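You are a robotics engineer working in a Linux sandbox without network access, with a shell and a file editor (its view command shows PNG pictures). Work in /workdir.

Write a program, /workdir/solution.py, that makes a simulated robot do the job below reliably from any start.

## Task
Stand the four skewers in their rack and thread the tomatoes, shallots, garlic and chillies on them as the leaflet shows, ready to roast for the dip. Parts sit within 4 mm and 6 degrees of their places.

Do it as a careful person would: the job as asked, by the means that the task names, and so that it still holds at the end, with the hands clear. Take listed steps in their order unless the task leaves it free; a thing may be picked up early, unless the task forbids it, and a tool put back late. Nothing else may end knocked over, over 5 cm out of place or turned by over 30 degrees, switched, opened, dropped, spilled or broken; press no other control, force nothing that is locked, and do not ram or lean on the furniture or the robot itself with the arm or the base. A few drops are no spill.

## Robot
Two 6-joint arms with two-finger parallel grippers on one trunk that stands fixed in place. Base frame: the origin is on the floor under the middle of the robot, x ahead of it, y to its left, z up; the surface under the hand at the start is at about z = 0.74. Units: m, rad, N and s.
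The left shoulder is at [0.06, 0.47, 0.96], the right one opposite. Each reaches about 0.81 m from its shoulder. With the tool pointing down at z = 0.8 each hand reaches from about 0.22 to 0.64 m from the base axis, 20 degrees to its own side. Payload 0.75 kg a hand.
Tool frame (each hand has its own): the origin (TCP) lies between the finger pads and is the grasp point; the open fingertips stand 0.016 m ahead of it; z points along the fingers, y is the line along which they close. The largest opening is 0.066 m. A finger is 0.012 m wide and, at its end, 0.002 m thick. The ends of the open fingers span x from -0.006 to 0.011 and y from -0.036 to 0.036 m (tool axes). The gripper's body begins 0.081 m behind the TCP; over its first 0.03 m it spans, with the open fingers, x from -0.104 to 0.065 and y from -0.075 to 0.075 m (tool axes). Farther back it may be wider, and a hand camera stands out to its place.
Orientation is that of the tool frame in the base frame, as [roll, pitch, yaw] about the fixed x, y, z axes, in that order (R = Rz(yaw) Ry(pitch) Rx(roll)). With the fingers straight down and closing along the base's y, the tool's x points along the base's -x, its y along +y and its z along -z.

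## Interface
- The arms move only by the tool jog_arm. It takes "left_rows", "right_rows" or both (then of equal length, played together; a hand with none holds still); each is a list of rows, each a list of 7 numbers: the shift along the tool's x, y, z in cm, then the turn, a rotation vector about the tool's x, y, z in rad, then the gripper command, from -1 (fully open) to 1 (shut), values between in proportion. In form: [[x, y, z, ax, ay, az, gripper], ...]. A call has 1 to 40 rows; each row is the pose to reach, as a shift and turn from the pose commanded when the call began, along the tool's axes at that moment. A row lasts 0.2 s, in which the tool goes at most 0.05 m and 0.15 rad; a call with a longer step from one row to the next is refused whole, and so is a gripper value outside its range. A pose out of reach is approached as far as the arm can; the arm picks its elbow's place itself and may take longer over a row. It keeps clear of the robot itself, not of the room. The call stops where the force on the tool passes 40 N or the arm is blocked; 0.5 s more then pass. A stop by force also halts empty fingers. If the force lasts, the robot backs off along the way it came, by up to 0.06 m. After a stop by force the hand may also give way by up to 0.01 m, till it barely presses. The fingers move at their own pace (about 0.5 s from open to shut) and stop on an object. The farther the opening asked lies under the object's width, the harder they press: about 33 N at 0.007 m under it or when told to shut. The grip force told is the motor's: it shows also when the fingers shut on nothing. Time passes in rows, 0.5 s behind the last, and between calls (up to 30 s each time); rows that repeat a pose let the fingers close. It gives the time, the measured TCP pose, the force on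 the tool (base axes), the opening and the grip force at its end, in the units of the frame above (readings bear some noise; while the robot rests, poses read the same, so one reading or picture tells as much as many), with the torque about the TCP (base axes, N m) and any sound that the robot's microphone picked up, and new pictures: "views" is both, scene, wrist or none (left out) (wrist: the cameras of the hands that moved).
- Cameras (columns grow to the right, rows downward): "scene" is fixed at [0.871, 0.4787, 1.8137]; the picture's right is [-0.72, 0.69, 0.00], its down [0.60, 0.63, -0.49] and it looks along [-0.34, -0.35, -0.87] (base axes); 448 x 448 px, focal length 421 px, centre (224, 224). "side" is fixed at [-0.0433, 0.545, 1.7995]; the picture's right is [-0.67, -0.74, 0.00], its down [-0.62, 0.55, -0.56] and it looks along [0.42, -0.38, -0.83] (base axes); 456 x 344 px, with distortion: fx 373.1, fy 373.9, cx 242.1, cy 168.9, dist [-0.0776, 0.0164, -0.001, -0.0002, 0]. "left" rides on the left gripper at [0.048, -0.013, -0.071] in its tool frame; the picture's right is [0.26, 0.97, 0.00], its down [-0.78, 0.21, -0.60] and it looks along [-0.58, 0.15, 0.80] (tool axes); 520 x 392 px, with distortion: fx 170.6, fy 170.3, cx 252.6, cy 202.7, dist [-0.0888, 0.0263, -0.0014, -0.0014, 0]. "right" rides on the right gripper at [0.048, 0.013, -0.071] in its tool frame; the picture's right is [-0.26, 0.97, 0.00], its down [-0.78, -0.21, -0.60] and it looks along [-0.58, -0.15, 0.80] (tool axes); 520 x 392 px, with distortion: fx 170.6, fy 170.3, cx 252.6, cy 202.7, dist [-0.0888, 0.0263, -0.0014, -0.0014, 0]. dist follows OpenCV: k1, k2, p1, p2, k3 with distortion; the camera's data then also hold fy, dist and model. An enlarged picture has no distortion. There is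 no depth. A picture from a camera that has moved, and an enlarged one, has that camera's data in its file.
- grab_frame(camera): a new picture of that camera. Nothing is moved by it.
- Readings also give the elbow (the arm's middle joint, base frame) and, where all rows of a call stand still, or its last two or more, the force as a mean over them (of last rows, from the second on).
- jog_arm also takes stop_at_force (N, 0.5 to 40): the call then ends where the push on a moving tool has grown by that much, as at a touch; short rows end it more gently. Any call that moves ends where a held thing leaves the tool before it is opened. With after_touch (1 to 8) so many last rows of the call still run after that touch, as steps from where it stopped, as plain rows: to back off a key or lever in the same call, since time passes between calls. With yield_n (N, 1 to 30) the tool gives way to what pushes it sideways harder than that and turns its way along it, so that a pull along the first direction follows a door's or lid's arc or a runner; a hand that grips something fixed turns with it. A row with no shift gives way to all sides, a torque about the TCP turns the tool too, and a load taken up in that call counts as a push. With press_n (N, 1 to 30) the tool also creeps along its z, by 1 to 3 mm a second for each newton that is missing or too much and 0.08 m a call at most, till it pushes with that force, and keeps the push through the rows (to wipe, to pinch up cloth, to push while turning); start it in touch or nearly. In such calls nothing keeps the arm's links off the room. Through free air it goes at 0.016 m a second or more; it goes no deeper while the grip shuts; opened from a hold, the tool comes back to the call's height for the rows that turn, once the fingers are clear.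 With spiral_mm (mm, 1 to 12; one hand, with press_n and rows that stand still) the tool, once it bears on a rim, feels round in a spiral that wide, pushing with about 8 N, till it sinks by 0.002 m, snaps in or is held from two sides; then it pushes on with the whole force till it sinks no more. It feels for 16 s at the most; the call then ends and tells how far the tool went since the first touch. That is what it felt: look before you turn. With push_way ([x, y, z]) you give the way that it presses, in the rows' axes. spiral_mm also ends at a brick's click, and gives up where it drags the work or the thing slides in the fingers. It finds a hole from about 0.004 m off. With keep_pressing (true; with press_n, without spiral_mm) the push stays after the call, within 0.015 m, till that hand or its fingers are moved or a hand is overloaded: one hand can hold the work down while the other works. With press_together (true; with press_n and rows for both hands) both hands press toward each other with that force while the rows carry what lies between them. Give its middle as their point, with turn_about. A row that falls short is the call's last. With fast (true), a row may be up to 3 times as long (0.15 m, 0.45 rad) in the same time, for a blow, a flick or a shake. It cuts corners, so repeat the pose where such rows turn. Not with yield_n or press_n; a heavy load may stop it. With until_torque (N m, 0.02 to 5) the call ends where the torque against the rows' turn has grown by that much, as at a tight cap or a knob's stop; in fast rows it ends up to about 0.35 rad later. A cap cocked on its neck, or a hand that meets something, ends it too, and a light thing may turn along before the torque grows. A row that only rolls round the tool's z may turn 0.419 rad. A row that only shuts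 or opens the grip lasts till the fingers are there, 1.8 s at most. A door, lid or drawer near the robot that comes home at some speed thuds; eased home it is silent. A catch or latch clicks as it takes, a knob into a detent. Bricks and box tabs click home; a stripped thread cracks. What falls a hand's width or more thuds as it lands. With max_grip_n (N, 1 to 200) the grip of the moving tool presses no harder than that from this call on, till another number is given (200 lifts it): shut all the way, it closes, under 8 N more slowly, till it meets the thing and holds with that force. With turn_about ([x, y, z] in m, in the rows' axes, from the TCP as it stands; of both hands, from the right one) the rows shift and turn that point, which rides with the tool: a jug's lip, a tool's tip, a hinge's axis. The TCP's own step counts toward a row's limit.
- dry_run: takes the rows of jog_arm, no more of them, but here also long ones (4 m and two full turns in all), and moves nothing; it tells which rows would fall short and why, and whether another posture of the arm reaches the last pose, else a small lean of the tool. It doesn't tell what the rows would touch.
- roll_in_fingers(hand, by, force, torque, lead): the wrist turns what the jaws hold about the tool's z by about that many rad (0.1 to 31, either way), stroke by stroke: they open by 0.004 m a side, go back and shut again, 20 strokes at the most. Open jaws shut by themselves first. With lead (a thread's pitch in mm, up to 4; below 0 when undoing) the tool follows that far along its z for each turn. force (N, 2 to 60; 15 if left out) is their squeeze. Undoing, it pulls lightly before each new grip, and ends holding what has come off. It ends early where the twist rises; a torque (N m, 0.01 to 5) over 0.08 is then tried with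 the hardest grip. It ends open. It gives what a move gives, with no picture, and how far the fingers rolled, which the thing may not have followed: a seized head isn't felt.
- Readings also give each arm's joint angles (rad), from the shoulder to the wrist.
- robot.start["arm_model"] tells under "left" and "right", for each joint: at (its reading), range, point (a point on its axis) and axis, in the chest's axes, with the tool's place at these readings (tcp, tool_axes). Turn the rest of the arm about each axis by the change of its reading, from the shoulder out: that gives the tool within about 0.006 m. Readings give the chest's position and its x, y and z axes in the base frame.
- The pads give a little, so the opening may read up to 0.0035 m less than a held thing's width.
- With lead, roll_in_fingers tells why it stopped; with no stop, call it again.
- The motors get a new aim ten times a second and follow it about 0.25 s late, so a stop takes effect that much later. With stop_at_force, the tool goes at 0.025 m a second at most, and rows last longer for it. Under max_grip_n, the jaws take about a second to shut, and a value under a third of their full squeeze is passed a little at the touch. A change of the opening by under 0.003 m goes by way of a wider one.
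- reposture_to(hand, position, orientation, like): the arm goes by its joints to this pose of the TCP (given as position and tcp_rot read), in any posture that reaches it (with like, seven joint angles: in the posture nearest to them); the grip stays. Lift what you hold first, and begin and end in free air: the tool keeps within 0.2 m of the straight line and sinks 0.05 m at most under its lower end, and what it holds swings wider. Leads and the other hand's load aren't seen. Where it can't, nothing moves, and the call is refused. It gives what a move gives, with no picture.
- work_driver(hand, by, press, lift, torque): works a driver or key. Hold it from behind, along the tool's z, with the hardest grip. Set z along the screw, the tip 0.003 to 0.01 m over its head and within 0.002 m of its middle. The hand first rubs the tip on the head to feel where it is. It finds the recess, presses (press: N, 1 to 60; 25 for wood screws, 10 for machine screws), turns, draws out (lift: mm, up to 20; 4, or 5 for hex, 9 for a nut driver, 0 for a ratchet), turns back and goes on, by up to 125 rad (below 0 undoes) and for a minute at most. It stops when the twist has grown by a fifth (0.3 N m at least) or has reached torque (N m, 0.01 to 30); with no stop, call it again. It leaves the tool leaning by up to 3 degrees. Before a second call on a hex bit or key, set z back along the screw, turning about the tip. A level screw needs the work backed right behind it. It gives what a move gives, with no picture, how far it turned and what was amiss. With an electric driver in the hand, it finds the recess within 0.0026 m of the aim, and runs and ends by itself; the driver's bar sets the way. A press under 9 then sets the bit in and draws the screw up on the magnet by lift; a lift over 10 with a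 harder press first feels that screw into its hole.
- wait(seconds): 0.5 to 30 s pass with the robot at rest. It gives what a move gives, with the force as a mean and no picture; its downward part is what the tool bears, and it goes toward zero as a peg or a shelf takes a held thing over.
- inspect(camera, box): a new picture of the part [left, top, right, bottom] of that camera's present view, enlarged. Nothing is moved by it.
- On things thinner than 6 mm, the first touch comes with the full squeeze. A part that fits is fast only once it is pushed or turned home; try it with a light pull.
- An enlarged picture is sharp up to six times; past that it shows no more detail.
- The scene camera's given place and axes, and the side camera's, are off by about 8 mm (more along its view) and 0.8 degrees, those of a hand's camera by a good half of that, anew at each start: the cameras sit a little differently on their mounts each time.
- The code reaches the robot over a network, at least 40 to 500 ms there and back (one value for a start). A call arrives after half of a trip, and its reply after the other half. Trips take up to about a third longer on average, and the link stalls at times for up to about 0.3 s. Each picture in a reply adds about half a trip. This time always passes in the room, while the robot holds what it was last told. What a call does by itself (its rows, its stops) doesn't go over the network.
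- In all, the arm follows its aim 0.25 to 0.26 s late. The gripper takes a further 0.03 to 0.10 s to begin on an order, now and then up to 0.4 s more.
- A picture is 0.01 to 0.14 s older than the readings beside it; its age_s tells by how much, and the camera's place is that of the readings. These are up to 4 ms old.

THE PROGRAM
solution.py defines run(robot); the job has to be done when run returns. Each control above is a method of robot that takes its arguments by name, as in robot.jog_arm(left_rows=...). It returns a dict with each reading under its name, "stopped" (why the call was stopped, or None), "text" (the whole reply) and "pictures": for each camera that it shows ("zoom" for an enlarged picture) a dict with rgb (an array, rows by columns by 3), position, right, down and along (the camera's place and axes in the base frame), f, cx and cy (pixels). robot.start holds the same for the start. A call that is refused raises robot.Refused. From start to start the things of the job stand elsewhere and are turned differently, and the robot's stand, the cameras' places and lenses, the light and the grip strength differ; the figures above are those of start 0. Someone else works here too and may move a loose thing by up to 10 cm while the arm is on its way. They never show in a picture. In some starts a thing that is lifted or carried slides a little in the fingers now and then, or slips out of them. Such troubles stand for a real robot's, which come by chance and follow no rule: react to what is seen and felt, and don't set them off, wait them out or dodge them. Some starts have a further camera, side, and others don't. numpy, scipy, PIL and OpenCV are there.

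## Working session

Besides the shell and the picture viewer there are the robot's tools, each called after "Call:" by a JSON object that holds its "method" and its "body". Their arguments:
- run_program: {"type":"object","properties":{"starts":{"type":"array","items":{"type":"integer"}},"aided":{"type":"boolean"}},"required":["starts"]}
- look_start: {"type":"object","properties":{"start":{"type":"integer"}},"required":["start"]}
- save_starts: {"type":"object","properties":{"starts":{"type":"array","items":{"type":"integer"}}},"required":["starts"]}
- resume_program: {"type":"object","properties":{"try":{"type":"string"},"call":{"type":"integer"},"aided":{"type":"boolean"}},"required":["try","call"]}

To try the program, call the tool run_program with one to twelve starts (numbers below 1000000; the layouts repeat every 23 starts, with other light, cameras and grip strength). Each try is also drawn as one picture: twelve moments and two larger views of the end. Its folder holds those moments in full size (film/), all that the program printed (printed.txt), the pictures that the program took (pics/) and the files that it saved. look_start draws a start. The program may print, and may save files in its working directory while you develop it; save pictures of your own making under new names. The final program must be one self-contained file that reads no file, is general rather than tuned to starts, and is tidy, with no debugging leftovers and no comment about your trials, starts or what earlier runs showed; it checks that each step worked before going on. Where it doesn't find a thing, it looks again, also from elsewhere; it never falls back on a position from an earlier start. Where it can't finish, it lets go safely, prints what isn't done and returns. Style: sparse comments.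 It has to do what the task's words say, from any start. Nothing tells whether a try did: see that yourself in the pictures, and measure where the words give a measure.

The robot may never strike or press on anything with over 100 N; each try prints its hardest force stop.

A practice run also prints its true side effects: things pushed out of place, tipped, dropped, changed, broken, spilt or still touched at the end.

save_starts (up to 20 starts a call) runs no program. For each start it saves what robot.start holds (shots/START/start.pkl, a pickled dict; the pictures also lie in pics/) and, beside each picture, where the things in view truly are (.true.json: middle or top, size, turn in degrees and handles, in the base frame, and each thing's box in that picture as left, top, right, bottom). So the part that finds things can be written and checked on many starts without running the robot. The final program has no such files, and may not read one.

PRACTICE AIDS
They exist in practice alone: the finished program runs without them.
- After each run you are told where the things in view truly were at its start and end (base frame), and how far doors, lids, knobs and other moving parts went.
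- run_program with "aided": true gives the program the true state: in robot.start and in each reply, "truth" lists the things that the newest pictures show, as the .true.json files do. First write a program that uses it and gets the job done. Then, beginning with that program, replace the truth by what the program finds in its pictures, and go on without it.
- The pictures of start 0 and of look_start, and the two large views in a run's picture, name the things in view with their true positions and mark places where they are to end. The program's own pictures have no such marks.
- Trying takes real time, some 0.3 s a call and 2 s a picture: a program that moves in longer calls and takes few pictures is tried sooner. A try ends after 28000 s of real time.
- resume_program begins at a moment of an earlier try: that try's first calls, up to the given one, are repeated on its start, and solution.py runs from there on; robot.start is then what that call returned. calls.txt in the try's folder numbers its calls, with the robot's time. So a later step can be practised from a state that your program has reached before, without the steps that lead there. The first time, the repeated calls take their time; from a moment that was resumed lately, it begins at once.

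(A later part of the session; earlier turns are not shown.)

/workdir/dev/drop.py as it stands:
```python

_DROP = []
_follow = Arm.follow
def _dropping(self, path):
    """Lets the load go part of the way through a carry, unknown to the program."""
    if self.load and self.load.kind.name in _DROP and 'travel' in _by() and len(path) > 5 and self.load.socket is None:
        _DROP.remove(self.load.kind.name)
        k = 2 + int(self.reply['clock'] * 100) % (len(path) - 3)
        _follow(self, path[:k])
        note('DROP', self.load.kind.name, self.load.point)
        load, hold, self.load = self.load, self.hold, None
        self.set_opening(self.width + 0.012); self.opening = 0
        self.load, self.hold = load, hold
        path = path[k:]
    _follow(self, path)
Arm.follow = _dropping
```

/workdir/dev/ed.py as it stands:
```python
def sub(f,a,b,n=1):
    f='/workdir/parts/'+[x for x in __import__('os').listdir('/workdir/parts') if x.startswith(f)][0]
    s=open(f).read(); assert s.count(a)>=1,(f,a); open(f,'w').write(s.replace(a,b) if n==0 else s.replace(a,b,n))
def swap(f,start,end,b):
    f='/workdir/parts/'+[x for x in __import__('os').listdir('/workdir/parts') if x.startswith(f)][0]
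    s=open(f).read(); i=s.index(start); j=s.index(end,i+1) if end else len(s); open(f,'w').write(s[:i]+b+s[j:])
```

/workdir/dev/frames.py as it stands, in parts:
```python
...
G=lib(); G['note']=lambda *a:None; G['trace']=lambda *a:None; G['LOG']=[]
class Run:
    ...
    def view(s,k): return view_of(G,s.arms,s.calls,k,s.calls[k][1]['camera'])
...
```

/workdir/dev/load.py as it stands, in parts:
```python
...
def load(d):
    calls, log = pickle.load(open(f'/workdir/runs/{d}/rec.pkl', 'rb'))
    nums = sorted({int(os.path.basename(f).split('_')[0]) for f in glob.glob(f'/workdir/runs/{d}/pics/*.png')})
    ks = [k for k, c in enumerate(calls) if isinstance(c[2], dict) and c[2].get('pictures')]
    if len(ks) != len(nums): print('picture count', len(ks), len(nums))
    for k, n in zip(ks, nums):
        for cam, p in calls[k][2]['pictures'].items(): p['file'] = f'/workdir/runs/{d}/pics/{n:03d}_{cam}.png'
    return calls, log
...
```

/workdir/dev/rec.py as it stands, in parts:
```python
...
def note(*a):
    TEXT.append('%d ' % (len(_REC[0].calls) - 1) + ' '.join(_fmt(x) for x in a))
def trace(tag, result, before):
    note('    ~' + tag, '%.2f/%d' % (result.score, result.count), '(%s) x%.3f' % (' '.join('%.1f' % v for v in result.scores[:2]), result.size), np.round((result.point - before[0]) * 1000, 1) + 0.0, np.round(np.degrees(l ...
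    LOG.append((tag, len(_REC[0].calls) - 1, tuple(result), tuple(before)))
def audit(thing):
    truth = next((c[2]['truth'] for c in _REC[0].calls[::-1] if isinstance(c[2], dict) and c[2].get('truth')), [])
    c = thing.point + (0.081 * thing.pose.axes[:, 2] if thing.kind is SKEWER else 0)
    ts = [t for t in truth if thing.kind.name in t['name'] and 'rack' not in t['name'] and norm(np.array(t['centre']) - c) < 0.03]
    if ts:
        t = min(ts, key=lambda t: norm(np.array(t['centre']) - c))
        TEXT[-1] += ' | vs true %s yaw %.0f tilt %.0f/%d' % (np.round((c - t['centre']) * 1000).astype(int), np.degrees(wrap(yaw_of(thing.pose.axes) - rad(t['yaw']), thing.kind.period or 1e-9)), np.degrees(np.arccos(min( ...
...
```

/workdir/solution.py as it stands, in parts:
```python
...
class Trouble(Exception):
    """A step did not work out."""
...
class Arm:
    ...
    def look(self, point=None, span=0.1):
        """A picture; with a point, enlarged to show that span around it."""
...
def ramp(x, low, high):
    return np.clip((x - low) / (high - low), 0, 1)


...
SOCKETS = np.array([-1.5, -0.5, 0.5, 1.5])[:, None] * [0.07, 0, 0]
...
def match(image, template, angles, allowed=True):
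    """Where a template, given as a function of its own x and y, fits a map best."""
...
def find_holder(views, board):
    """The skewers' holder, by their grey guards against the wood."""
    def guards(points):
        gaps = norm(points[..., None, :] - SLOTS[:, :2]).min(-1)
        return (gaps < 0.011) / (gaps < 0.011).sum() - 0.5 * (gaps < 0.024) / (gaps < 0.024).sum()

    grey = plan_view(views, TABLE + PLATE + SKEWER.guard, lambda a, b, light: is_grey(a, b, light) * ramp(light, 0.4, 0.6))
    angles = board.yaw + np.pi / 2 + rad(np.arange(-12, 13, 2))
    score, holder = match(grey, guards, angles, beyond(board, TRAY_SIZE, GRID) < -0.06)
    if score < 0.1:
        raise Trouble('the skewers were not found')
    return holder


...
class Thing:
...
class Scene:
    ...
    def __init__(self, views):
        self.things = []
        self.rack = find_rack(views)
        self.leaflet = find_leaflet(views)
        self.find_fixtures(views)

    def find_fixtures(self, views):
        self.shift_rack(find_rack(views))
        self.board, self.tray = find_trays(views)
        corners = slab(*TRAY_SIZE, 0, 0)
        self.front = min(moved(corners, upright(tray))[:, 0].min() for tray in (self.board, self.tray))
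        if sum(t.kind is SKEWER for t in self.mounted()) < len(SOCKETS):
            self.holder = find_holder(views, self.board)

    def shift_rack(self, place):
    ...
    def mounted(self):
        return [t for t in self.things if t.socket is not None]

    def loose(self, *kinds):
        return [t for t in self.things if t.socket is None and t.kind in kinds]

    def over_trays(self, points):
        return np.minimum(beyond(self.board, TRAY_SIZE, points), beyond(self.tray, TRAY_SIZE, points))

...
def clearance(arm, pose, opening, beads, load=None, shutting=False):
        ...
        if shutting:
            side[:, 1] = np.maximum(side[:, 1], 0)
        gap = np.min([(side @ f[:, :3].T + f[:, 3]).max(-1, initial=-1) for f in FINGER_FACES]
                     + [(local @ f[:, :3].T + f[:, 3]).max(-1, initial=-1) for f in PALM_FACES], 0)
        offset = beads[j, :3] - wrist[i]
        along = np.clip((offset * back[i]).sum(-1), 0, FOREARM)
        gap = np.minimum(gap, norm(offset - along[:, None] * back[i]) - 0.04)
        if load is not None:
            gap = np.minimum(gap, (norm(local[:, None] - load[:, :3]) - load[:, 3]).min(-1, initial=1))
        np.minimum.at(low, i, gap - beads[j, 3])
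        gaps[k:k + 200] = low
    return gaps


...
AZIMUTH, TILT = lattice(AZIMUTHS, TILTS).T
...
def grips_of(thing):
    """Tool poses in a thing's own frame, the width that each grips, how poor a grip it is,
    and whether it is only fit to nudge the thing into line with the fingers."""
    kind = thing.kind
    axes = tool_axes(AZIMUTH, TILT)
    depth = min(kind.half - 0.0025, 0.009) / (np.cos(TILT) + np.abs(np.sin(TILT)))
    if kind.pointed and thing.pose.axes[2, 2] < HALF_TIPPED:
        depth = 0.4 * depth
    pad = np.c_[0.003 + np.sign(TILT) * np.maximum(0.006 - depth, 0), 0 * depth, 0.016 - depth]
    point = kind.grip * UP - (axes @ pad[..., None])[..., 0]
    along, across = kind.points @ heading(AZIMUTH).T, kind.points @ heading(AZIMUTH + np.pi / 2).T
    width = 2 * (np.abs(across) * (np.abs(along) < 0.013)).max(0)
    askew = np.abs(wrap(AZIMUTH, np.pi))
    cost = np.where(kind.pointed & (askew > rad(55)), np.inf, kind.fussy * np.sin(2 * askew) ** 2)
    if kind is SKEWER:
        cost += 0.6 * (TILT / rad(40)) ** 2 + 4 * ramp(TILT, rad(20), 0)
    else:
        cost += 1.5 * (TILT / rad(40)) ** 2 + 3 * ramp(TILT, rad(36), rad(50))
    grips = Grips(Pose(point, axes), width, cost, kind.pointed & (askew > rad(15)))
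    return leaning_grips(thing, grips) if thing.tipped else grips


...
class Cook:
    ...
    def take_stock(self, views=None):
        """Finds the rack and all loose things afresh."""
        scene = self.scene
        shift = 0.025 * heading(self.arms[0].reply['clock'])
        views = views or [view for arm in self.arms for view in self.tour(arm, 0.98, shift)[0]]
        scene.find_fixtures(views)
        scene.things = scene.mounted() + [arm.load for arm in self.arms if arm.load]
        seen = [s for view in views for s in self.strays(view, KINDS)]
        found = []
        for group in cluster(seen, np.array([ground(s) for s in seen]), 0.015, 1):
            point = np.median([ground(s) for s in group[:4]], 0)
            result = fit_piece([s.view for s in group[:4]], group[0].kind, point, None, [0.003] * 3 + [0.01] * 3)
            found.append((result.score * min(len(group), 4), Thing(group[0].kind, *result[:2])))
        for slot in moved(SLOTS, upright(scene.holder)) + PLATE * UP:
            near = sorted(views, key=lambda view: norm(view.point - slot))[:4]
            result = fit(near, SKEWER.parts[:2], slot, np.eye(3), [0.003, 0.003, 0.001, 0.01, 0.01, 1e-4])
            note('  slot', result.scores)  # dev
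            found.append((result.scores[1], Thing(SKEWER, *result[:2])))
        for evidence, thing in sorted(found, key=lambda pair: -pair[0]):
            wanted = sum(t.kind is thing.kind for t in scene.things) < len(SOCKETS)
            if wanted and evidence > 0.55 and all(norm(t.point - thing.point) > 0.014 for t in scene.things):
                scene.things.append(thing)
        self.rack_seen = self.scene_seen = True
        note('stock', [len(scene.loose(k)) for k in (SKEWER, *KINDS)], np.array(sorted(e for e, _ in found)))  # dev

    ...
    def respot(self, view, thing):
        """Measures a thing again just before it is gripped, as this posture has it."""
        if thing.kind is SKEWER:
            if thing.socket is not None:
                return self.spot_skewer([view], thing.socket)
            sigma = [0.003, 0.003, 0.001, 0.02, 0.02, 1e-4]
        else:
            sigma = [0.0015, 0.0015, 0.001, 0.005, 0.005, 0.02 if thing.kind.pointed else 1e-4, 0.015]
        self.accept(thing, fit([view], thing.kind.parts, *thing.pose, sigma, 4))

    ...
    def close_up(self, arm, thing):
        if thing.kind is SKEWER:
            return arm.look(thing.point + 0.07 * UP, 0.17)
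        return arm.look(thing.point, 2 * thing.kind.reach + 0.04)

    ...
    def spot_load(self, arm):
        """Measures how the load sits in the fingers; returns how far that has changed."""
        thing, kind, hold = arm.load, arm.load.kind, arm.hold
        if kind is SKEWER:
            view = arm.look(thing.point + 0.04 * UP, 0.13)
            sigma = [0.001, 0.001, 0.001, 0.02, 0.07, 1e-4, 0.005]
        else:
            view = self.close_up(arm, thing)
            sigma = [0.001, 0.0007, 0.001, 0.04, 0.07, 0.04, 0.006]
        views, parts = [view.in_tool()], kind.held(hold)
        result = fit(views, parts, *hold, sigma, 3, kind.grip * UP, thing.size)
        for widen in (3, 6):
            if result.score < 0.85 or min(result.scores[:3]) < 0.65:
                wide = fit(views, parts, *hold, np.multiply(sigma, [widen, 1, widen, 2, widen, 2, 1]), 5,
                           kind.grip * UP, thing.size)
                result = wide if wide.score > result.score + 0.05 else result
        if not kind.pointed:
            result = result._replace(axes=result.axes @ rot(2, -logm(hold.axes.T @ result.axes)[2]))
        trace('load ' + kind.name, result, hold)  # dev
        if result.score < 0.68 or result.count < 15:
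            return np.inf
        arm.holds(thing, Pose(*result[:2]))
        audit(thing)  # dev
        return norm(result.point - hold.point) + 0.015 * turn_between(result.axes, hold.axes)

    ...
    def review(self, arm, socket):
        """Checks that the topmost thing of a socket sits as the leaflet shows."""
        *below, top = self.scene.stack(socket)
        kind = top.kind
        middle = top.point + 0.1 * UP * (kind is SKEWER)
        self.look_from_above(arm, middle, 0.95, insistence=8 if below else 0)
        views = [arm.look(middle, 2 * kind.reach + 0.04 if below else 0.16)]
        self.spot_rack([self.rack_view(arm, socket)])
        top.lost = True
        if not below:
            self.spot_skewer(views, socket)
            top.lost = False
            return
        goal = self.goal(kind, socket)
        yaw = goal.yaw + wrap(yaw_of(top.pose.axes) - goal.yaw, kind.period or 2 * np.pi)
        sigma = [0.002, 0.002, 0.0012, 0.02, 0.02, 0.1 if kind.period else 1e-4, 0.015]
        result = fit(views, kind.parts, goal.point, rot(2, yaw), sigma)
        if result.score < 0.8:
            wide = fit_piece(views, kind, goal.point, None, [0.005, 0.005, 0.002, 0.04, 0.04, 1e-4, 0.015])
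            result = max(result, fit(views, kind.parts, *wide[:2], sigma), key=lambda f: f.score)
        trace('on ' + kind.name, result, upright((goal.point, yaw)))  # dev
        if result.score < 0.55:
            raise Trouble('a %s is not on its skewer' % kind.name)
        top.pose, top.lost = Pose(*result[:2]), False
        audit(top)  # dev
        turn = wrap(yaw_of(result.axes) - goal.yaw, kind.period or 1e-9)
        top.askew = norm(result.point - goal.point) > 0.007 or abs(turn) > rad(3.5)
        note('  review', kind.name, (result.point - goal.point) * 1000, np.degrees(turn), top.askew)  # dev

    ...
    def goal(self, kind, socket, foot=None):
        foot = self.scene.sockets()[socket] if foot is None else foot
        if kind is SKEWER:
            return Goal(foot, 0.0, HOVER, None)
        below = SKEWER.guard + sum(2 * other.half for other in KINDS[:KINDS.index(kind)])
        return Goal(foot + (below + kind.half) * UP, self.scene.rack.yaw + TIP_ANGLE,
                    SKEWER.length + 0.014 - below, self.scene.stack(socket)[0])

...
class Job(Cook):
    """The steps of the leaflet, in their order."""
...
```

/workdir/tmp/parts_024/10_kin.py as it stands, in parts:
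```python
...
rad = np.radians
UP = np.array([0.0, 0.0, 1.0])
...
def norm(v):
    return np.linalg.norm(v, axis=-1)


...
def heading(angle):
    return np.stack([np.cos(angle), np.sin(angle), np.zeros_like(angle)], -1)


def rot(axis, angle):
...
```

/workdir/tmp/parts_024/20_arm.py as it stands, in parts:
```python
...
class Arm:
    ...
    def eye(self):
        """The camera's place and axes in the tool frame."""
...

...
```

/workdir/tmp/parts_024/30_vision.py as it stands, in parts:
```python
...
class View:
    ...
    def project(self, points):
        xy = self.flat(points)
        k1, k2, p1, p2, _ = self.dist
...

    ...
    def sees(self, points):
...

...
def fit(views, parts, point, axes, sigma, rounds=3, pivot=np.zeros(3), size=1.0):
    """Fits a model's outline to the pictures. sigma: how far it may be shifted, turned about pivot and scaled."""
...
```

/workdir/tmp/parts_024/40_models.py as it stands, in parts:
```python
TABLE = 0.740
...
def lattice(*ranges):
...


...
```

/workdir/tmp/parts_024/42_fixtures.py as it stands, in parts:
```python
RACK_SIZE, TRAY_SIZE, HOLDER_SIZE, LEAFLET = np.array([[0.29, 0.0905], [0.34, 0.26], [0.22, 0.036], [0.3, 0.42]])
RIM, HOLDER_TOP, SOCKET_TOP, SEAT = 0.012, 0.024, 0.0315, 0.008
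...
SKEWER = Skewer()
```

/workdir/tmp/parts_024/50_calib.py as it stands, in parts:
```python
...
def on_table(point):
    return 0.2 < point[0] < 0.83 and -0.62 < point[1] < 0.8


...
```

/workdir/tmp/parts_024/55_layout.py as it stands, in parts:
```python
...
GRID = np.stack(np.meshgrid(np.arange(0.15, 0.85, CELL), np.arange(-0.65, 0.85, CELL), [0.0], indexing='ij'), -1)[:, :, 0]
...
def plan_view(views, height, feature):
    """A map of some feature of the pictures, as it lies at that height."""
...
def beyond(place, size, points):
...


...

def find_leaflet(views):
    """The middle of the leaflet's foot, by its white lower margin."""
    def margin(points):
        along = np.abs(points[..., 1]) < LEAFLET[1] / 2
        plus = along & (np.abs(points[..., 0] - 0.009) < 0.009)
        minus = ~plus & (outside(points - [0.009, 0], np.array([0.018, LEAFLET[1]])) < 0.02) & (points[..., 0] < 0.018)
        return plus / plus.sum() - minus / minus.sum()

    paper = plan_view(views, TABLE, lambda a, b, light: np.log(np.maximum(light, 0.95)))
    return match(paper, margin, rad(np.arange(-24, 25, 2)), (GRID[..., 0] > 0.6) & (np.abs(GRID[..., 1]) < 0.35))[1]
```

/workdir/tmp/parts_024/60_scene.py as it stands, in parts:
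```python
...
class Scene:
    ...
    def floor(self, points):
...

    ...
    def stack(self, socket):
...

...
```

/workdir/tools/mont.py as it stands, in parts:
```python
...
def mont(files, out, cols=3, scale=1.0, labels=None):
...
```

```bash
cd /workdir
head -40 tmp/leaf.py | cut -c1-160; sed -n 1,80p dev/frames.py | cut -c1-170
```

```text
import cv2,numpy as np,sys
sys.path.insert(0,'/workdir')
import solution as S
from scipy.optimize import least_squares
a=cv2.imread('tmp/a.png'); s=0.85
# finished view: rack top corners (px in b.png)
obs=np.array([[809,446],[1114,542],[1168,490],[864,398]])/s
P=np.array([[-.145,-.045,.0105],[.145,-.045,.0105],[.145,.045,.0105],[-.145,.045,.0105]])
tips=np.array([[878,274],[952,298],[1026,320],[1100,345]])/s
T=np.c_[S.SOCKETS[:,0],np.zeros(4),np.full(4,.17)]
def proj(x,p):
    az,el,k,u,v=x[:5]
    r=np.array([np.cos(az),np.sin(az),0]); f=np.array([-np.sin(az),np.cos(az),0]); up=np.array([0,0,1])*np.cos(el)+f*np.sin(el)
    return np.c_[u+k*p@r, v-k*p@up]
r=least_squares(lambda x:(proj(x,np.r_[P,T])-np.r_[obs,tips]).ravel(),[0.5,0.6,1400,1160,560])
print(np.degrees(r.x[:2]),r.x[2:],np.abs(r.fun).max())
np.save('tmp/leafcam.npy',r.x)
# callout of garlic
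def fitcall(kind,box,mask_fn):
    x0,y0,x1,y1=[int(v/s) for v in box]; crop=cv2.resize(a[y0:y1,x0:x1],None,fx=4,fy=4,interpolation=cv2.INTER_CUBIC)
    m=mask_fn(crop.astype(float)).astype(np.uint8)
    m=cv2.morphologyEx(m,cv2.MORPH_CLOSE,np.ones((9,9),np.uint8))
    c=max(cv2.findContours(m,cv2.RETR_EXTERNAL,cv2.CHAIN_APPROX_NONE)[0],key=cv2.contourArea); h=cv2.convexHull(c)[:,0].astype(float)
    ang=np.arange(72)*np.pi/36; D=np.c_[np.cos(ang),np.sin(ang)]; sup=(h@D.T).max(0)
    out=[]
    for yaw in range(0,360,5):
        p=proj(np.r_[r.x[:2],1,0,0],kind.points@S.rot(2,np.radians(yaw)).T); ms=(p@D.T).max(0)
        A=np.c_[ms,D]; sol=np.linalg.lstsq(A,sup,rcond=None)[0]; out.append((np.std(A@sol-sup)/sol[0]*1000,yaw,p*sol[0]+sol[1:]))
    out.sort(key=lambda o:o[0]); print(kind.name,[(round(o[0],2),o[1]) for o in out[:8]], 'at 70:',[round(o[0],2) for o in out if o[1] in(70,250)])
    for o,col in ((out[0],(0,255,0)),([o for o in out if o[1]==70][0],(255,0,255))):
        cv2.polylines(crop,[cv2.convexHull(o[2].astype(np.int32))],True,col,1)
    return crop
c1=fitcall(S.GARLIC,(280,156,386,250),lambda c:(c[...,2]-c[...,0]>8))
c2=fitcall(S.CHILLI,(676,160,784,250),lambda c:(c[...,2]-c[...,1]>25))
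h=min(c1.shape[0],c2.shape[0]); cv2.imwrite('tmp/c.png',np.hstack([c1[:h],c2[:h]]))
"""Rebuilds the views of a recorded run with the current parts; draws traced fits: frames.py RUN k1 k2 ..."""
import sys; sys.path.insert(0,'/workdir/dev'); sys.path.insert(0,'/workdir/tools')
from load import *; from mont import mont
G=lib(); G['note']=lambda *a:None; G['trace']=lambda *a:None; G['LOG']=[]
class Run:
    def __init__(s,d):
        s.d=d; s.calls,s.log=load(d); rb=Fake(s.calls)
        s.arms={k:G['Arm'](rb,k) for k in ('left','right')}
        cal=[l for l in s.log if l[0]=='cal'][0]; s.cal=cal
        for a,e in zip(s.arms.values(),cal[1]): a.errors=e
        for side,a in s.arms.items():
            ks=[k for k,c in enumerate(s.calls) if c[0]=='grab_frame' and c[1]['camera']==side][:14]
            a.white=G['grey_point']([s.view(k) for k in ks])
        s.traces=[(l[1],l[0],G['Fit'](*l[2]),G['Pose'](*l[3][:2])) for l in s.log if l[0]!='cal' and len(l)==4]
    def view(s,k): return view_of(G,s.arms,s.calls,k,s.calls[k][1]['camera'])
    def frame(s,t):
        v=s.view(t[0]); return v.in_tool() if t[1].startswith('load') else v
def kind_of(tag):
    return {k.name:k for k in (*G['KINDS'],G['SKEWER'])}.get(tag.split()[-1])
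def parts_of(tag):
    return kind_of(tag).parts if kind_of(tag) else [G['RACK_PLATE']]+G['RACK_RINGS']
def draw(view,parts,poses,gamma=0.7,mask=True):
    im=((view.rgb[...,::-1]/255.)**gamma*255).astype(np.uint8).copy()
    if mask: cv2.drawContours(im,cv2.findContours(view.hidden.astype(np.uint8),cv2.RETR_LIST,cv2.CHAIN_APPROX_NONE)[0],-1,(255,128,0),1)
    for pose,c in zip(poses[::-1],((0,255,0),(0,255,255))):
        for part in parts:
            if part.facing is not None and (view.point-pose[0])@pose[1]@part.facing<0: continue
            for u in view.project(G['silhouette'](view,pose[0]+part.points@pose[1].T,part.count)[0]):
                if np.abs(u).max()<2000: cv2.circle(im,tuple((u*8).round().astype(int)),8,c,-1,cv2.LINE_AA,3)
    return im
def show(run,ks,out='/workdir/tmp/a.png',cols=3,scale=1.0):
    ims=[];names=[]
    for k in ks:
        ts=[t for t in run.traces if t[0]==k]
        if ts:
            t=ts[-1]; ims.append(draw(run.frame(t),parts_of(t[1]),[t[2]])); names.append('%d %s %.2f'%(k,t[1],t[2].score))
        else: ims.append(draw(run.view(k),[],[])); names.append(str(k))
    mont(ims,out,cols,scale,names)
def why(view,parts,pose):
    """green: good edge; red: none near; blue: near but weak"""
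    im=draw(view,[],[])
    for part in parts:
        pts,along=G['silhouette'](view,pose[0]+part.points@pose[1].T,part.count); keep=view.sees(pts)
        if part.behind is not None:
            cover=cv2.convexHull(view.flat(pose[0]+part.behind@pose[1].T).astype(np.float32))
            keep&=[cv2.pointPolygonTest(cover,p,True)<-0.005 for p in view.flat(pts).tolist()]
        e=G['measure']([view],[part],pose[0],pose[1],np.zeros(3),np.array([3e-4]*3+[0]*4))
        if not e: continue
        near=np.abs(e[1])<1.5*e[3][:,None]; st=(e[2]*near).max(1)
        for u,s in zip(view.project(pts[keep]),st):
            cv2.circle(im,tuple((u*8).round().astype(int)),14,(0,255,0) if s>0.2 else (255,100,0) if s>0.03 else (0,0,255),-1,cv2.LINE_AA,3)
    return im
if __name__=='__main__': show(Run(sys.argv[1]),[int(a) for a in sys.argv[2:]])
```

```bash
cd /workdir && cat > tmp/t60.py <<'EOF'
import sys; sys.path.insert(0,'/workdir/dev')
from frames import *
ims=[];names=[]
for s in (40,41,42,46,47,48,49,50,51,52,53,54):
    r=Run('024_start%d'%s)
    ks=[k for k,c in enumerate(r.calls) if c[0]=='grab_frame'][:29]
    vs=[r.view(k) for k in ks]
    lf=G['find_leaflet'](vs)
    u,v=np.meshgrid(np.linspace(0.21,-0.21,420),np.linspace(0.30,0,300))
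    P=G['moved'](np.stack([0*u,u,v],-1).reshape(-1,3)@G['rot'](1,np.radians(25)).T,G['upright'](lf)).reshape(300,420,3)
    best=None
    acc=np.zeros((300,420,3)); w=np.zeros((300,420))
    for vw in vs:
        z=(P-vw.point)@vw.axes[:,2]; d=G['norm'](P-vw.point)
        front=(vw.point-lf.point)@G['heading'](lf.yaw)<0
        ww=vw.sees(P)*(z>0.03)*front/d**2
        if best is None or ww.sum()*(ww>0).mean()>best[0]: best=(ww.sum()*(ww>0).mean(),vw,ww)
    vw=best[1]; px=vw.project(P).astype(np.float32)
    im=cv2.remap(vw.rgb,px[...,0],px[...,1],cv2.INTER_CUBIC)
    ims.append(im[...,::-1].copy()); names.append(str(s))
mont(ims,'/workdir/tmp/a.png',4,0.9,names)
EOF
python tmp/t60.py
```

```text
(no output)
```

View /workdir/tmp/a.png

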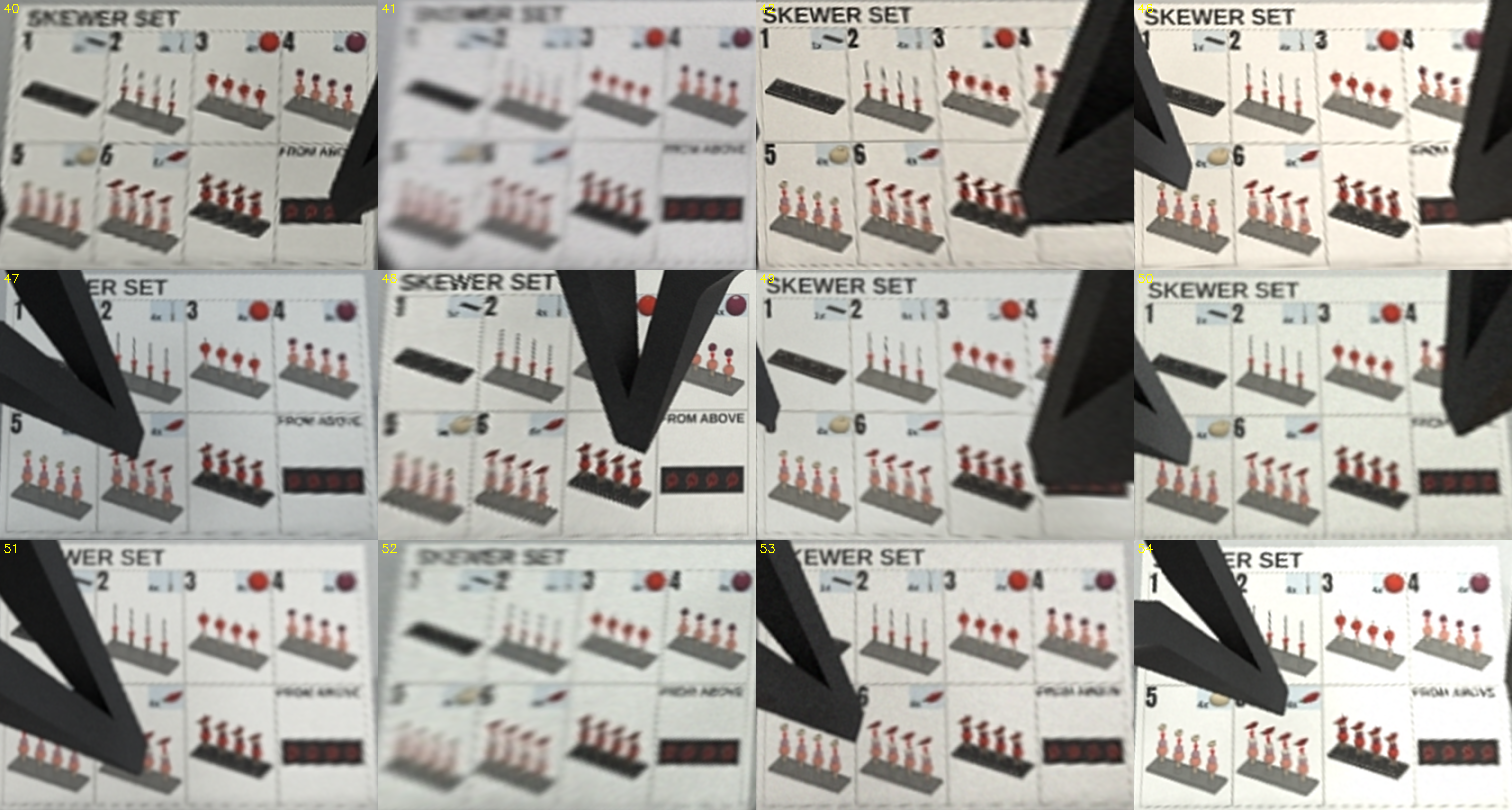

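```bash
cd /workdir && cat tmp/t59.py; cat dev/exp3.py; cat dev/load.py | cut -c1-160
```

```text
import sys; sys.path.insert(0,'/workdir/dev')
from frames import *
ims=[]
for d,p in (('023_start35',[0.551,-0.078,0.755]),('023_start36',[0.587,-0.131,0.755]),('023_start25',[0.411,-0.057,0.79])):
    r=Run(d); ks=[k for k,c in enumerate(r.calls) if c[0]=='grab_frame'][-29:]; vs=[r.view(k) for k in ks]; p=np.array(p)
    tr=[t for t in r.calls[ks[-1]][2]['truth'] if t['name']=='skewer'][:1]; print(tr)
    vs=sorted([v for v in vs if v.sees(p[None])[0]],key=lambda v:np.linalg.norm(v.point-p))[:3]
    row=[]
    for v in vs:
        u=np.clip(v.project(p[None])[0].astype(int),[75,60],[445,332]); row.append(cv2.resize(v.rgb[u[1]-60:u[1]+60,u[0]-75:u[0]+75,::-1],None,fx=2.2,fy=2.2,interpolation=cv2.INTER_CUBIC))
    m=np.stack([G['plan_view'](vs,0.752,f) for f in (G['is_brown'],lambda a,b,l:l/1.5,G['is_wood'])],-1); i,j=((p[:2]-G['GRID'][0,0,:2])/0.003).astype(int)
    row.append(cv2.resize((np.clip(m[i-44:i+44,j-44:j+44],0,1)*255).astype(np.uint8),(264,264)))
    ims.append(np.hstack(row))
cv2.imwrite('tmp/o.png',np.vstack(ims))

_next = Thing.next_up
Thing.next_up = lambda s: getattr(s, 'forced', None) if getattr(s, 'forced', None) is not None else _next(s)
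def _exp(self):
    self.survey(np.zeros(3))
    sc = self.scene
    out = []
    def mishap(e):
        note('TROUBLE', e); out.append('T'); self.back_off()
        if self.active.load: self.release(self.active)
    for n, kind in enumerate((CHILLI, GARLIC)):
        things = sorted(sc.loose(kind), key=lambda t: min(norm(t.point - a.base) for a in self.arms))
        t = things[0]
        plan = [[0, 1.0 - 2 * (int(self.arms[0].reply['clock'] * 10) % 2), 0]]
        out.append('| ' + kind.name[0])
        for step in range(7):
            try:
                if t.lost:
                    self.search(t)
                    if t.lost: break
                t.forced = None
                arm = self.nearest_arm(t.point)
                if step == 0:
                    self.look_from_above(arm, t.point, t.point[2] + 0.07); self.spot(arm, t)
                if plan and (t.pose.axes[2] @ plan[0] > 0.7 or step > 3): plan.pop(0)
                if plan and abs(t.pose.axes[2] @ plan[0]) < 0.7:
                    t.forced = np.array(plan[0]); t.tipped = True
                elif not t.tipped: break
                before, want = t.pose.axes[2].copy(), t.next_up()
                self.fetch(t, None)
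                if self.active.load:
                    self.deliver(self.active)
                    ok = 'OK' if t.pose.axes[2] @ want > 0.9 else 'NO'
                    note('RESULT', kind.name, before.round(1), 'want', want, 'got', t.pose.axes[2].round(1), ok)
                    out.append(('up' if want[2] else 'side') + ok)
            except Trouble as e: mishap(e)
        t.forced = None
    print(' '.join(out))
    _DROP.append('skewer')
    sc.things = [t for t in sc.things]
    for k in range(30):
        try:
            if not _DROP and not self.scene_seen: self.advance(); break
            self.advance()
        except Trouble as e: note('TROUBLE', e); self.back_off()
Job.run = _exp
import pickle, cv2, numpy as np, glob, os
np.set_printoptions(precision=4, suppress=True, linewidth=200)
def load(d):
    calls, log = pickle.load(open(f'/workdir/runs/{d}/rec.pkl', 'rb'))
    nums = sorted({int(os.path.basename(f).split('_')[0]) for f in glob.glob(f'/workdir/runs/{d}/pics/*.png')})
    ks = [k for k, c in enumerate(calls) if isinstance(c[2], dict) and c[2].get('pictures')]
    if len(ks) != len(nums): print('picture count', len(ks), len(nums))
    for k, n in zip(ks, nums):
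        for cam, p in calls[k][2]['pictures'].items(): p['file'] = f'/workdir/runs/{d}/pics/{n:03d}_{cam}.png'
    return calls, log
def picture(calls, k, cam=None):
    ps = calls[k][2]['pictures']; cam = cam or list(ps)[0]
    p = dict(ps[cam]); p['rgb'] = cv2.imread(p['file'])[..., ::-1].copy(); return p
def lib(*names):
    g={}
    for f in sorted(glob.glob('/workdir/parts/*.py')):
        if not names or os.path.basename(f)[:2] in names: exec(compile(open(f).read(),f,'exec'),g)
    return g
class Fake:
    def __init__(s,calls):
        s.start=dict(calls[0][2]); s.start['pictures']={c:picture(calls,0,c) for c in ('left','right')}
def view_of(G,arms,calls,k,side):
    a=arms[side]
    j=k
    while side+'_grip_width' not in calls[j][2]: j-=1
    a.read(calls[j][2]); return G['View'](a,picture(calls,k))
```

```bash
cd /workdir && python - <<'EOF'
import sys; sys.path.insert(0,'dev')
from ed import *
sub('55', "def find_leaflet(views):", '''def find_dropped(views, scene):
    """Fits of what may be stray skewers: their handles show off the board, and their guards on it."""
    wood = beyond(scene.board, TRAY_SIZE, GRID)
    marks = plan_view(views, TABLE + RIM, is_brown) * (wood > 0.008) + plan_view(views, TABLE + RIM, is_grey) * (wood < -0.008)
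    marks = cv2.GaussianBlur(marks, (0, 0), 2) * on_table(GRID.T).T
    for point in [t.point for t in scene.things]:
        marks *= norm(GRID - point * [1, 1, 0]) > 0.025
    yaw, along = lattice(rad(np.arange(0, 360, 15)), [SKEWER.guard / 2, SKEWER.guard]).T
    for _ in range(8):
        peak = GRID[np.unravel_index(marks.argmax(), marks.shape)]
        note('  peak', peak, marks.max())  # dev
        marks *= norm(GRID - peak) > 0.03
        peak = peak + scene.floor(peak) * UP
        near = sorted((v for v in views if v.sees(peak)), key=lambda view: norm(view.point - peak))[:3]
        lying = zip(peak + 0.007 * UP - along[:, None] * heading(yaw), rot(2, yaw) @ rot(1, rad(84)))
        fits = [fit(near, SKEWER.parts, *pose, [0.003, 0.003, 0.002, 0.03, 0.03, 0.08], 3, SKEWER.guard * UP)
                for pose in [(peak, np.eye(3)), *lying]]
        yield max(fits, key=lambda f: f.score)


def find_leaflet(views):''')
sub('50', "    return 0.2 < point[0] < 0.83 and -0.62 < point[1] < 0.8", "    return (np.abs(point[..., :2] - [0.515, 0.09]) < [0.315, 0.71]).all(-1)")
sub('55', "on_table(GRID.T).T", "on_table(GRID)")
EOF
cat > tmp/t61.py <<'EOF'
import sys,time; sys.path.insert(0,'/workdir/dev')
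from frames import *
G['note']=lambda *a:print(*a,end=' ')
ims=[]
for d in sys.argv[1:]:
    r=Run(d); ks=[k for k,c in enumerate(r.calls) if c[0]=='grab_frame'][-29:]; vs=[r.view(k) for k in ks]
    truth=r.calls[ks[-1]][2]['truth']
    print(d,[(np.round(t['centre'],3).tolist(),t['tilt']) for t in truth if t['name']=='skewer'])
    sc=G['Scene'](vs)
    sc.things=[G['Thing'](G['TOMATO'],np.array(t['centre']),np.eye(3)) for t in truth if 'skewer' not in t['name']]
    t0=time.time()
    for f in G['find_dropped'](vs,sc):
        print('%.2f %d'%(f.score,f.count),f.scores.round(2),(f.point+0.081*f.axes[:,2]).round(3),np.degrees(np.arccos(f.axes[2,2])).round())
    print(time.time()-t0)
EOF
python tmp/t61.py 023_start35 023_start36 023_start25
```

```text
023_start35 [([0.551, -0.078, 0.755], 84), ([0.582, -0.272, 0.826], 0), ([0.587, -0.331, 0.826], 0), ([0.593, -0.391, 0.826], 0)]
  peak [ 0.672 -0.587  0.   ] 0.9994088 0.29 426 [0.3  0.02 0.42] [ 0.68  -0.638  0.755] 83.0
  peak [ 0.828 -0.587  0.   ] 0.9994002 0.30 399 [0.31 0.03 0.43] [ 0.841 -0.618  0.753] 87.0
  peak [ 0.738 -0.584  0.   ] 0.9993855 0.31 287 [0.31 0.09 0.42] [ 0.737 -0.57   0.82 ] 1.0
  peak [ 0.549 -0.584  0.   ] 0.9991519 0.35 364 [0.43 0.01 0.5 ] [ 0.542 -0.638  0.755] 84.0
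  peak [ 0.702 -0.584  0.   ] 0.9991298 0.43 426 [0.68 0.01 0.45] [ 0.702 -0.639  0.751] 88.0
  peak [ 0.675 -0.617  0.   ] 0.9989241 0.29 426 [0.29 0.02 0.43] [ 0.677 -0.642  0.758] 84.0
  peak [ 0.762 -0.602  0.   ] 0.99886817 0.35 427 [0.27 0.01 0.57] [ 0.752 -0.633  0.755] 83.0
  peak [ 0.786 -0.584  0.   ] 0.9987278 0.37 387 [0.28 0.16 0.52] [ 0.734 -0.558  0.744] 88.0
35.64270257949829
023_start36 [([0.587, -0.131, 0.755], 84), ([0.56, -0.303, 0.826], 0), ([0.558, -0.363, 0.826], 0), ([0.556, -0.423, 0.826], 0)]
  peak [ 0.678 -0.617  0.   ] 0.9612527 0.44 411 [0.46 0.17 0.56] [ 0.709 -0.613  0.745] 88.0
  peak [ 0.723 -0.617  0.   ] 0.95003694 0.46 384 [0.47 0.19 0.62] [ 0.757 -0.613  0.746] 89.0
  peak [ 0.756 -0.617  0.   ] 0.9493151 0.47 333 [0.49 0.18 0.63] [ 0.811 -0.611  0.753] 84.0
  peak [ 0.786 -0.617  0.   ] 0.946525 0.56 296 [0.6  0.23 0.66] [ 0.836 -0.614  0.75 ] 85.0
  peak [ 0.816 -0.617  0.   ] 0.9348002 0.57 362 [0.59 0.16 0.73] [ 0.869 -0.614  0.751] 85.0
  peak [ 0.453 -0.617  0.   ] 0.9193123 0.44 349 [0.4  0.5  0.43] [ 0.397 -0.601  0.753] 85.0
  peak [ 0.648 -0.617  0.   ] 0.91606086 0.43 418 [0.54 0.16 0.49] [ 0.699 -0.613  0.75 ] 85.0
  peak [ 0.618 -0.617  0.   ] 0.88538474 0.42 422 [0.45 0.21 0.5 ] [ 0.653 -0.612  0.745] 88.0
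35.07566285133362
023_start25 [([0.411, -0.057, 0.821], 0), ([0.541, -0.276, 0.826], 0), ([0.549, -0.336, 0.826], 0), ([0.557, -0.395, 0.826], 0)]
  peak [ 0.807 -0.617  0.   ] 0.99940515 0.51 404 [0.45 0.1  0.75] [ 0.859 -0.595  0.753] 84.0
  peak [ 0.759 -0.617  0.   ] 0.99888104 0.48 307 [0.48 0.1  0.67] [ 0.812 -0.595  0.754] 84.0
  peak [ 0.729 -0.617  0.   ] 0.99845546 0.43 350 [0.46 0.12 0.62] [ 0.781 -0.597  0.752] 85.0
  peak [ 0.696 -0.617  0.   ] 0.9978608 0.44 375 [0.5  0.06 0.62] [ 0.749 -0.597  0.752] 85.0
  peak [ 0.654 -0.617  0.   ] 0.9970474 0.42 397 [0.49 0.11 0.55] [ 0.707 -0.597  0.752] 85.0
  peak [ 0.426 -0.617  0.   ] 0.9877807 0.43 419 [0.56 0.04 0.52] [ 0.413 -0.671  0.753] 85.0
  peak [ 0.624 -0.617  0.   ] 0.94264925 0.40 411 [0.53 0.02 0.49] [ 0.624 -0.67   0.751] 86.0
  peak [ 0.783 -0.599  0.   ] 0.926488 0.59 399 [0.5  0.16 0.84] [ 0.814 -0.595  0.749] 88.0
34.78339385986328
```

```bash
cd /workdir && python - <<'EOF'
import sys; sys.path.insert(0,'dev')
from ed import *
swap('55', "def find_dropped(", "def find_leaflet(views):", '''def find_dropped(views, scene):
    """Fits of what may be stray skewers: their handles show off the board, and their guards on it."""
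    wood = beyond(scene.board, TRAY_SIZE, GRID)
    marks = 0
    for colour, where in ((is_brown, wood > 0.008), (is_grey, wood < -0.008)):
        image = plan_view(views, TABLE + RIM, colour) * where
        marks += cv2.GaussianBlur(image, (0, 0), 1.5) - 1.5 * cv2.GaussianBlur(image, (0, 0), 7)
    marks *= on_table(GRID)
    for thing in scene.things:
        marks *= norm(GRID - thing.point * [1, 1, 0]) > thing.kind.reach + 0.005
    yaws = rad(np.arange(0, 360, 15))
    for _ in range(6):
        index = np.unravel_index(marks.argmax(), marks.shape)
        peak = GRID[index] + scene.floor(GRID[index]) * UP
        note('  peak', peak, marks.max())  # dev
        marks *= norm(GRID - GRID[index]) > 0.02
        near = sorted((view for view in views if view.sees(peak)), key=lambda view: norm(view.point - peak))[:3]
        feet = peak + 0.007 * UP - SKEWER.guard / (1 + (wood[index] > 0)) * heading(yaws)
        fits = [fit(near, SKEWER.parts, *pose, [0.003, 0.003, 0.002, 0.03, 0.03, 0.08], 2, SKEWER.guard * UP)
                for pose in [(peak, np.eye(3)), *zip(feet, rot(2, yaws) @ rot(1, rad(84)))]]
        yield fit(near, SKEWER.parts, *max(fits, key=lambda f: f.score)[:2], [0.002] * 3 + [0.02] * 3)


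''')
EOF
python tmp/t61.py 023_start35 023_start36 023_start25
```

```text
023_start35 [([0.551, -0.078, 0.755], 84), ([0.582, -0.272, 0.826], 0), ([0.587, -0.331, 0.826], 0), ([0.593, -0.391, 0.826], 0)]
  peak [ 0.549 -0.143  0.74 ] 0.51050705 0.80 380 [0.83 0.62 0.89] [ 0.544 -0.082  0.756] 81.0
  peak [ 0.546 -0.122  0.74 ] 0.41852507 0.55 386 [0.54 0.19 0.78] [ 0.544 -0.067  0.756] 83.0
  peak [ 0.597 -0.392  0.745] 0.3311383 0.76 299 [0.59 0.96 0.75] [ 0.589 -0.393  0.822] 0.0
  peak [ 0.591 -0.326  0.745] 0.28088182 0.69 357 [0.47 0.99 0.65] [ 0.584 -0.334  0.822] 3.0
  peak [ 0.582 -0.263  0.745] 0.22748008 0.41 407 [0.44 0.41 0.39] [ 0.594 -0.286  0.765] 83.0
  peak [0.348 0.121 0.74 ] 0.1577866 0.39 431 [0.68 0.28 0.22] [0.381 0.166 0.755] 84.0
9.728445053100586
023_start36 [([0.587, -0.131, 0.755], 84), ([0.56, -0.303, 0.826], 0), ([0.558, -0.363, 0.826], 0), ([0.556, -0.423, 0.826], 0)]
  peak [ 0.543 -0.125  0.74 ] 0.49533412 0.74 422 [0.83 0.47 0.81] [ 0.594 -0.139  0.756] 85.0
  peak [ 0.522 -0.119  0.74 ] 0.42962435 0.82 425 [0.98 0.48 0.85] [ 0.584 -0.136  0.756] 85.0
  peak [ 0.558 -0.431  0.745] 0.37109205 0.79 356 [0.69 0.98 0.75] [ 0.552 -0.428  0.827] 1.0
  peak [ 0.561 -0.362  0.745] 0.36090952 0.77 371 [0.36 0.98 0.88] [ 0.555 -0.368  0.826] 0.0
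  peak [ 0.564 -0.302  0.745] 0.2667556 0.81 342 [0.64 0.98 0.79] [ 0.557 -0.308  0.826] 0.0
  peak [ 0.447 -0.614  0.74 ] 0.22523046 0.44 349 [0.4  0.49 0.45] [ 0.397 -0.6    0.753] 84.0
9.555788278579712
023_start25 [([0.411, -0.057, 0.821], 0), ([0.541, -0.276, 0.826], 0), ([0.549, -0.336, 0.826], 0), ([0.557, -0.395, 0.826], 0)]
  peak [ 0.573 -0.383  0.745] 0.3326646 0.82 377 [0.65 0.94 0.85] [ 0.564 -0.387  0.828] 0.0
  peak [ 0.567 -0.323  0.745] 0.2767954 0.79 352 [0.5  0.96 0.82] [ 0.556 -0.327  0.827] 1.0
  peak [0.45  0.544 0.74 ] 0.24441907 0.29 424 [0.41 0.36 0.15] [0.453 0.601 0.761] 84.0
  peak [ 0.414 -0.608  0.74 ] 0.23351401 0.50 419 [0.39 0.08 0.79] [ 0.406 -0.669  0.761] 80.0
  peak [ 0.555 -0.26   0.745] 0.2303926 0.80 348 [0.71 0.99 0.75] [ 0.547 -0.268  0.827] 1.0
  peak [ 0.357 -0.089  0.74 ] 0.19493853 0.35 367 [0.61 0.24 0.16] [ 0.301 -0.076  0.755] 85.0
9.548967599868774
```

```bash
cd /workdir && cat > tmp/t62.py <<'EOF'
import sys,time; sys.path.insert(0,'/workdir/dev')
from frames import *
r=Run('023_start25'); ks=[k for k,c in enumerate(r.calls) if c[0]=='grab_frame'][-29:]; vs=[r.view(k) for k in ks]
GR=G['GRID']; ims=[]
for h in (0.012,0.024):
    for mode in (0,1):
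        if mode==0: m=G['plan_view'](vs,0.74+h,G['is_brown'])
        else: m=np.mean([G['plan_view']([v],0.74+h,G['is_brown']) for v in vs[15:]],0)*1.5
        i,j=((np.array([0.411,-0.057])-GR[0,0,:2])/0.003).astype(int)
        print(h,mode,m[i-4:i+4,j-4:j+4].max())
        ims.append((np.clip(m,0,1)*255).astype(np.uint8))
cv2.imwrite('tmp/o.png',np.vstack([np.hstack(ims[:2]),np.hstack(ims[2:])]))
EOF
python tmp/t62.py
```

```text
0.012 0 0.43640578
0.012 1 0.49829555
0.024 0 0.40399355
0.024 1 0.53566974
```

View /workdir/tmp/o.png

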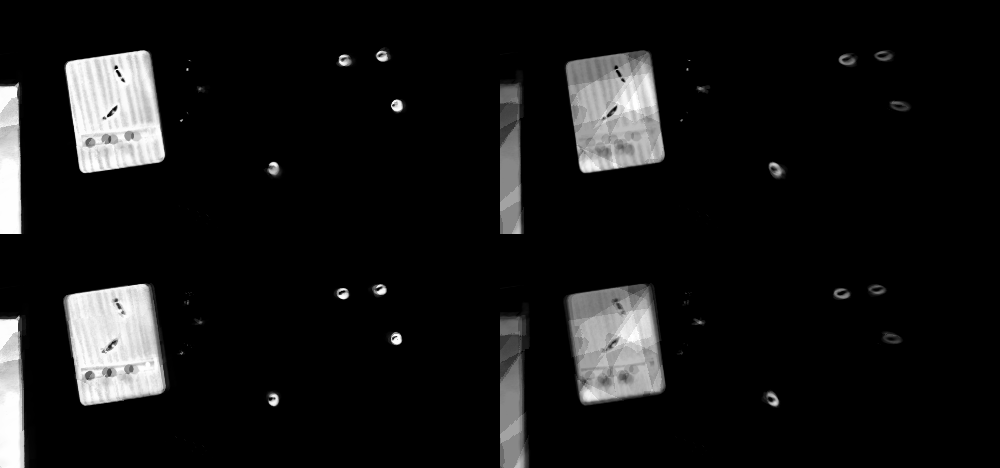

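```bash
cd /workdir && python - <<'EOF'
import sys; sys.path.insert(0,'dev')
from ed import *
sub('55', "    for _ in range(6):\n        index", "    for _ in range(8):\n        index")
sub('55', """    score, holder = match(grey, guards, angles, beyond(board, TRAY_SIZE, GRID) < -0.06)
    if score < 0.1:
        raise Trouble('the skewers were not found')
    return holder
""", """    score, holder = match(grey, guards, angles, beyond(board, TRAY_SIZE, GRID) < -0.06)
    return holder if score > 0.1 else None
""")
sub('60', "        self.things = []\n        self.rack", "        self.things, self.holder = [], None\n        self.rack")
sub('60', """            self.holder = find_holder(views, self.board)
""", """            self.holder = find_holder(views, self.board) or self.holder
        if not self.holder:
            raise Trouble('the skewers were not found')
""")
sub('60', """    def over_trays(self, points):""", """    def lacks(self, kind):
        return sum(t.kind is kind for t in self.things) < len(SOCKETS)

    def over_trays(self, points):""")
sub('60', """            gap = np.minimum(gap, (norm(local[:, None] - load[:, :3]) - load[:, 3]).min(-1, initial=1))
""", """            gap = np.minimum(gap, (norm(local[:, None] - load[:, :3]) - load[:, 3]).min(-1, initial=1))
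            low = np.minimum(low, (p[:, 2:] + a[:, 2] @ load[:, :3].T - load[:, 3]).min(-1) - TABLE)
""")
sub('70', "        cost += 0.6 * (TILT / rad(40)) ** 2 + 4 * ramp(TILT, rad(20), 0)\n", "        cost += 0.6 * (TILT / rad(40)) ** 2 + 4 * ramp(TILT, rad(20), 0) + 30 * (axes[..., 1] @ thing.pose.axes[2]) ** 2\n")
sub('80', """            wanted = sum(t.kind is thing.kind for t in scene.things) < len(SOCKETS)
            if wanted and evidence > 0.55 and all(norm(t.point - thing.point) > 0.014 for t in scene.things):
                scene.things.append(thing)
""", """            if scene.lacks(thing.kind) and evidence > 0.55 and all(norm(t.point - thing.point) > 0.014
                                                                   for t in scene.things):
                scene.things.append(thing)
        dropped = find_dropped(views, scene)
        while scene.lacks(SKEWER) and (result := next(dropped, None)):
            trace('dropped skewer', result, result)  # dev
            if result.score > 0.68 and all(norm(t.point - result.point) > 0.02 for t in scene.things):
                scene.things.append(Thing(SKEWER, *result[:2]))
                audit(scene.things[-1])  # dev
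""")
sub('80', "            sigma = [0.003, 0.003, 0.001, 0.02, 0.02, 1e-4]\n", "            sigma = [0.003, 0.003, 0.001, 0.02, 0.02, 0.02 * norm(thing.pose.axes[:2, 2]) + 1e-4]\n")
sub('80', "            return arm.look(thing.point + 0.07 * UP, 0.17)", "            return arm.look(thing.point + 0.07 * thing.pose.axes[:, 2], 0.17)")
sub('80', "            view = arm.look(thing.point + 0.04 * UP, 0.13)", "            view = arm.look(thing.point + 0.04 * thing.pose.axes[:, 2], 0.13)")
sub('80', """        top.askew = norm(result.point - goal.point) > 0.007 or abs(turn) > rad(3.5)
""", """        miss = result.point - goal.point
        top.askew = norm(miss) > 0.01 or abs(miss[2]) > 0.004 or abs(turn) > rad(3.5)
""")
EOF
python --version
cat > dev/exp4.py <<'EOF'

_adv = Job.advance
def _until_skewers(self):
    n = len(self.scene.mounted())
    if not hasattr(self, '_plan'): self._plan = [0, 3] if int(self.arms[0].reply['clock'] * 10) % 2 else [1, 3]
    if self._plan and n >= self._plan[0] and not _DROP and self.scene_seen and not (self.active and self.active.load):
        self._plan.pop(0); _DROP.append('skewer')
    if n >= 4 or (n >= 1 and not self.scene.loose(SKEWER) and self.searches >= 2 and self.scene_seen): return False
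    return _adv(self)
Job.advance = _until_skewers
Job.left_undone = lambda self: ['%d skewers' % len(self.scene.mounted())]
EOF
cat parts/*.py dev/rec.py dev/drop.py dev/exp4.py > solution.py; python -c "import solution"
```

```text
Python 3.13.15
```

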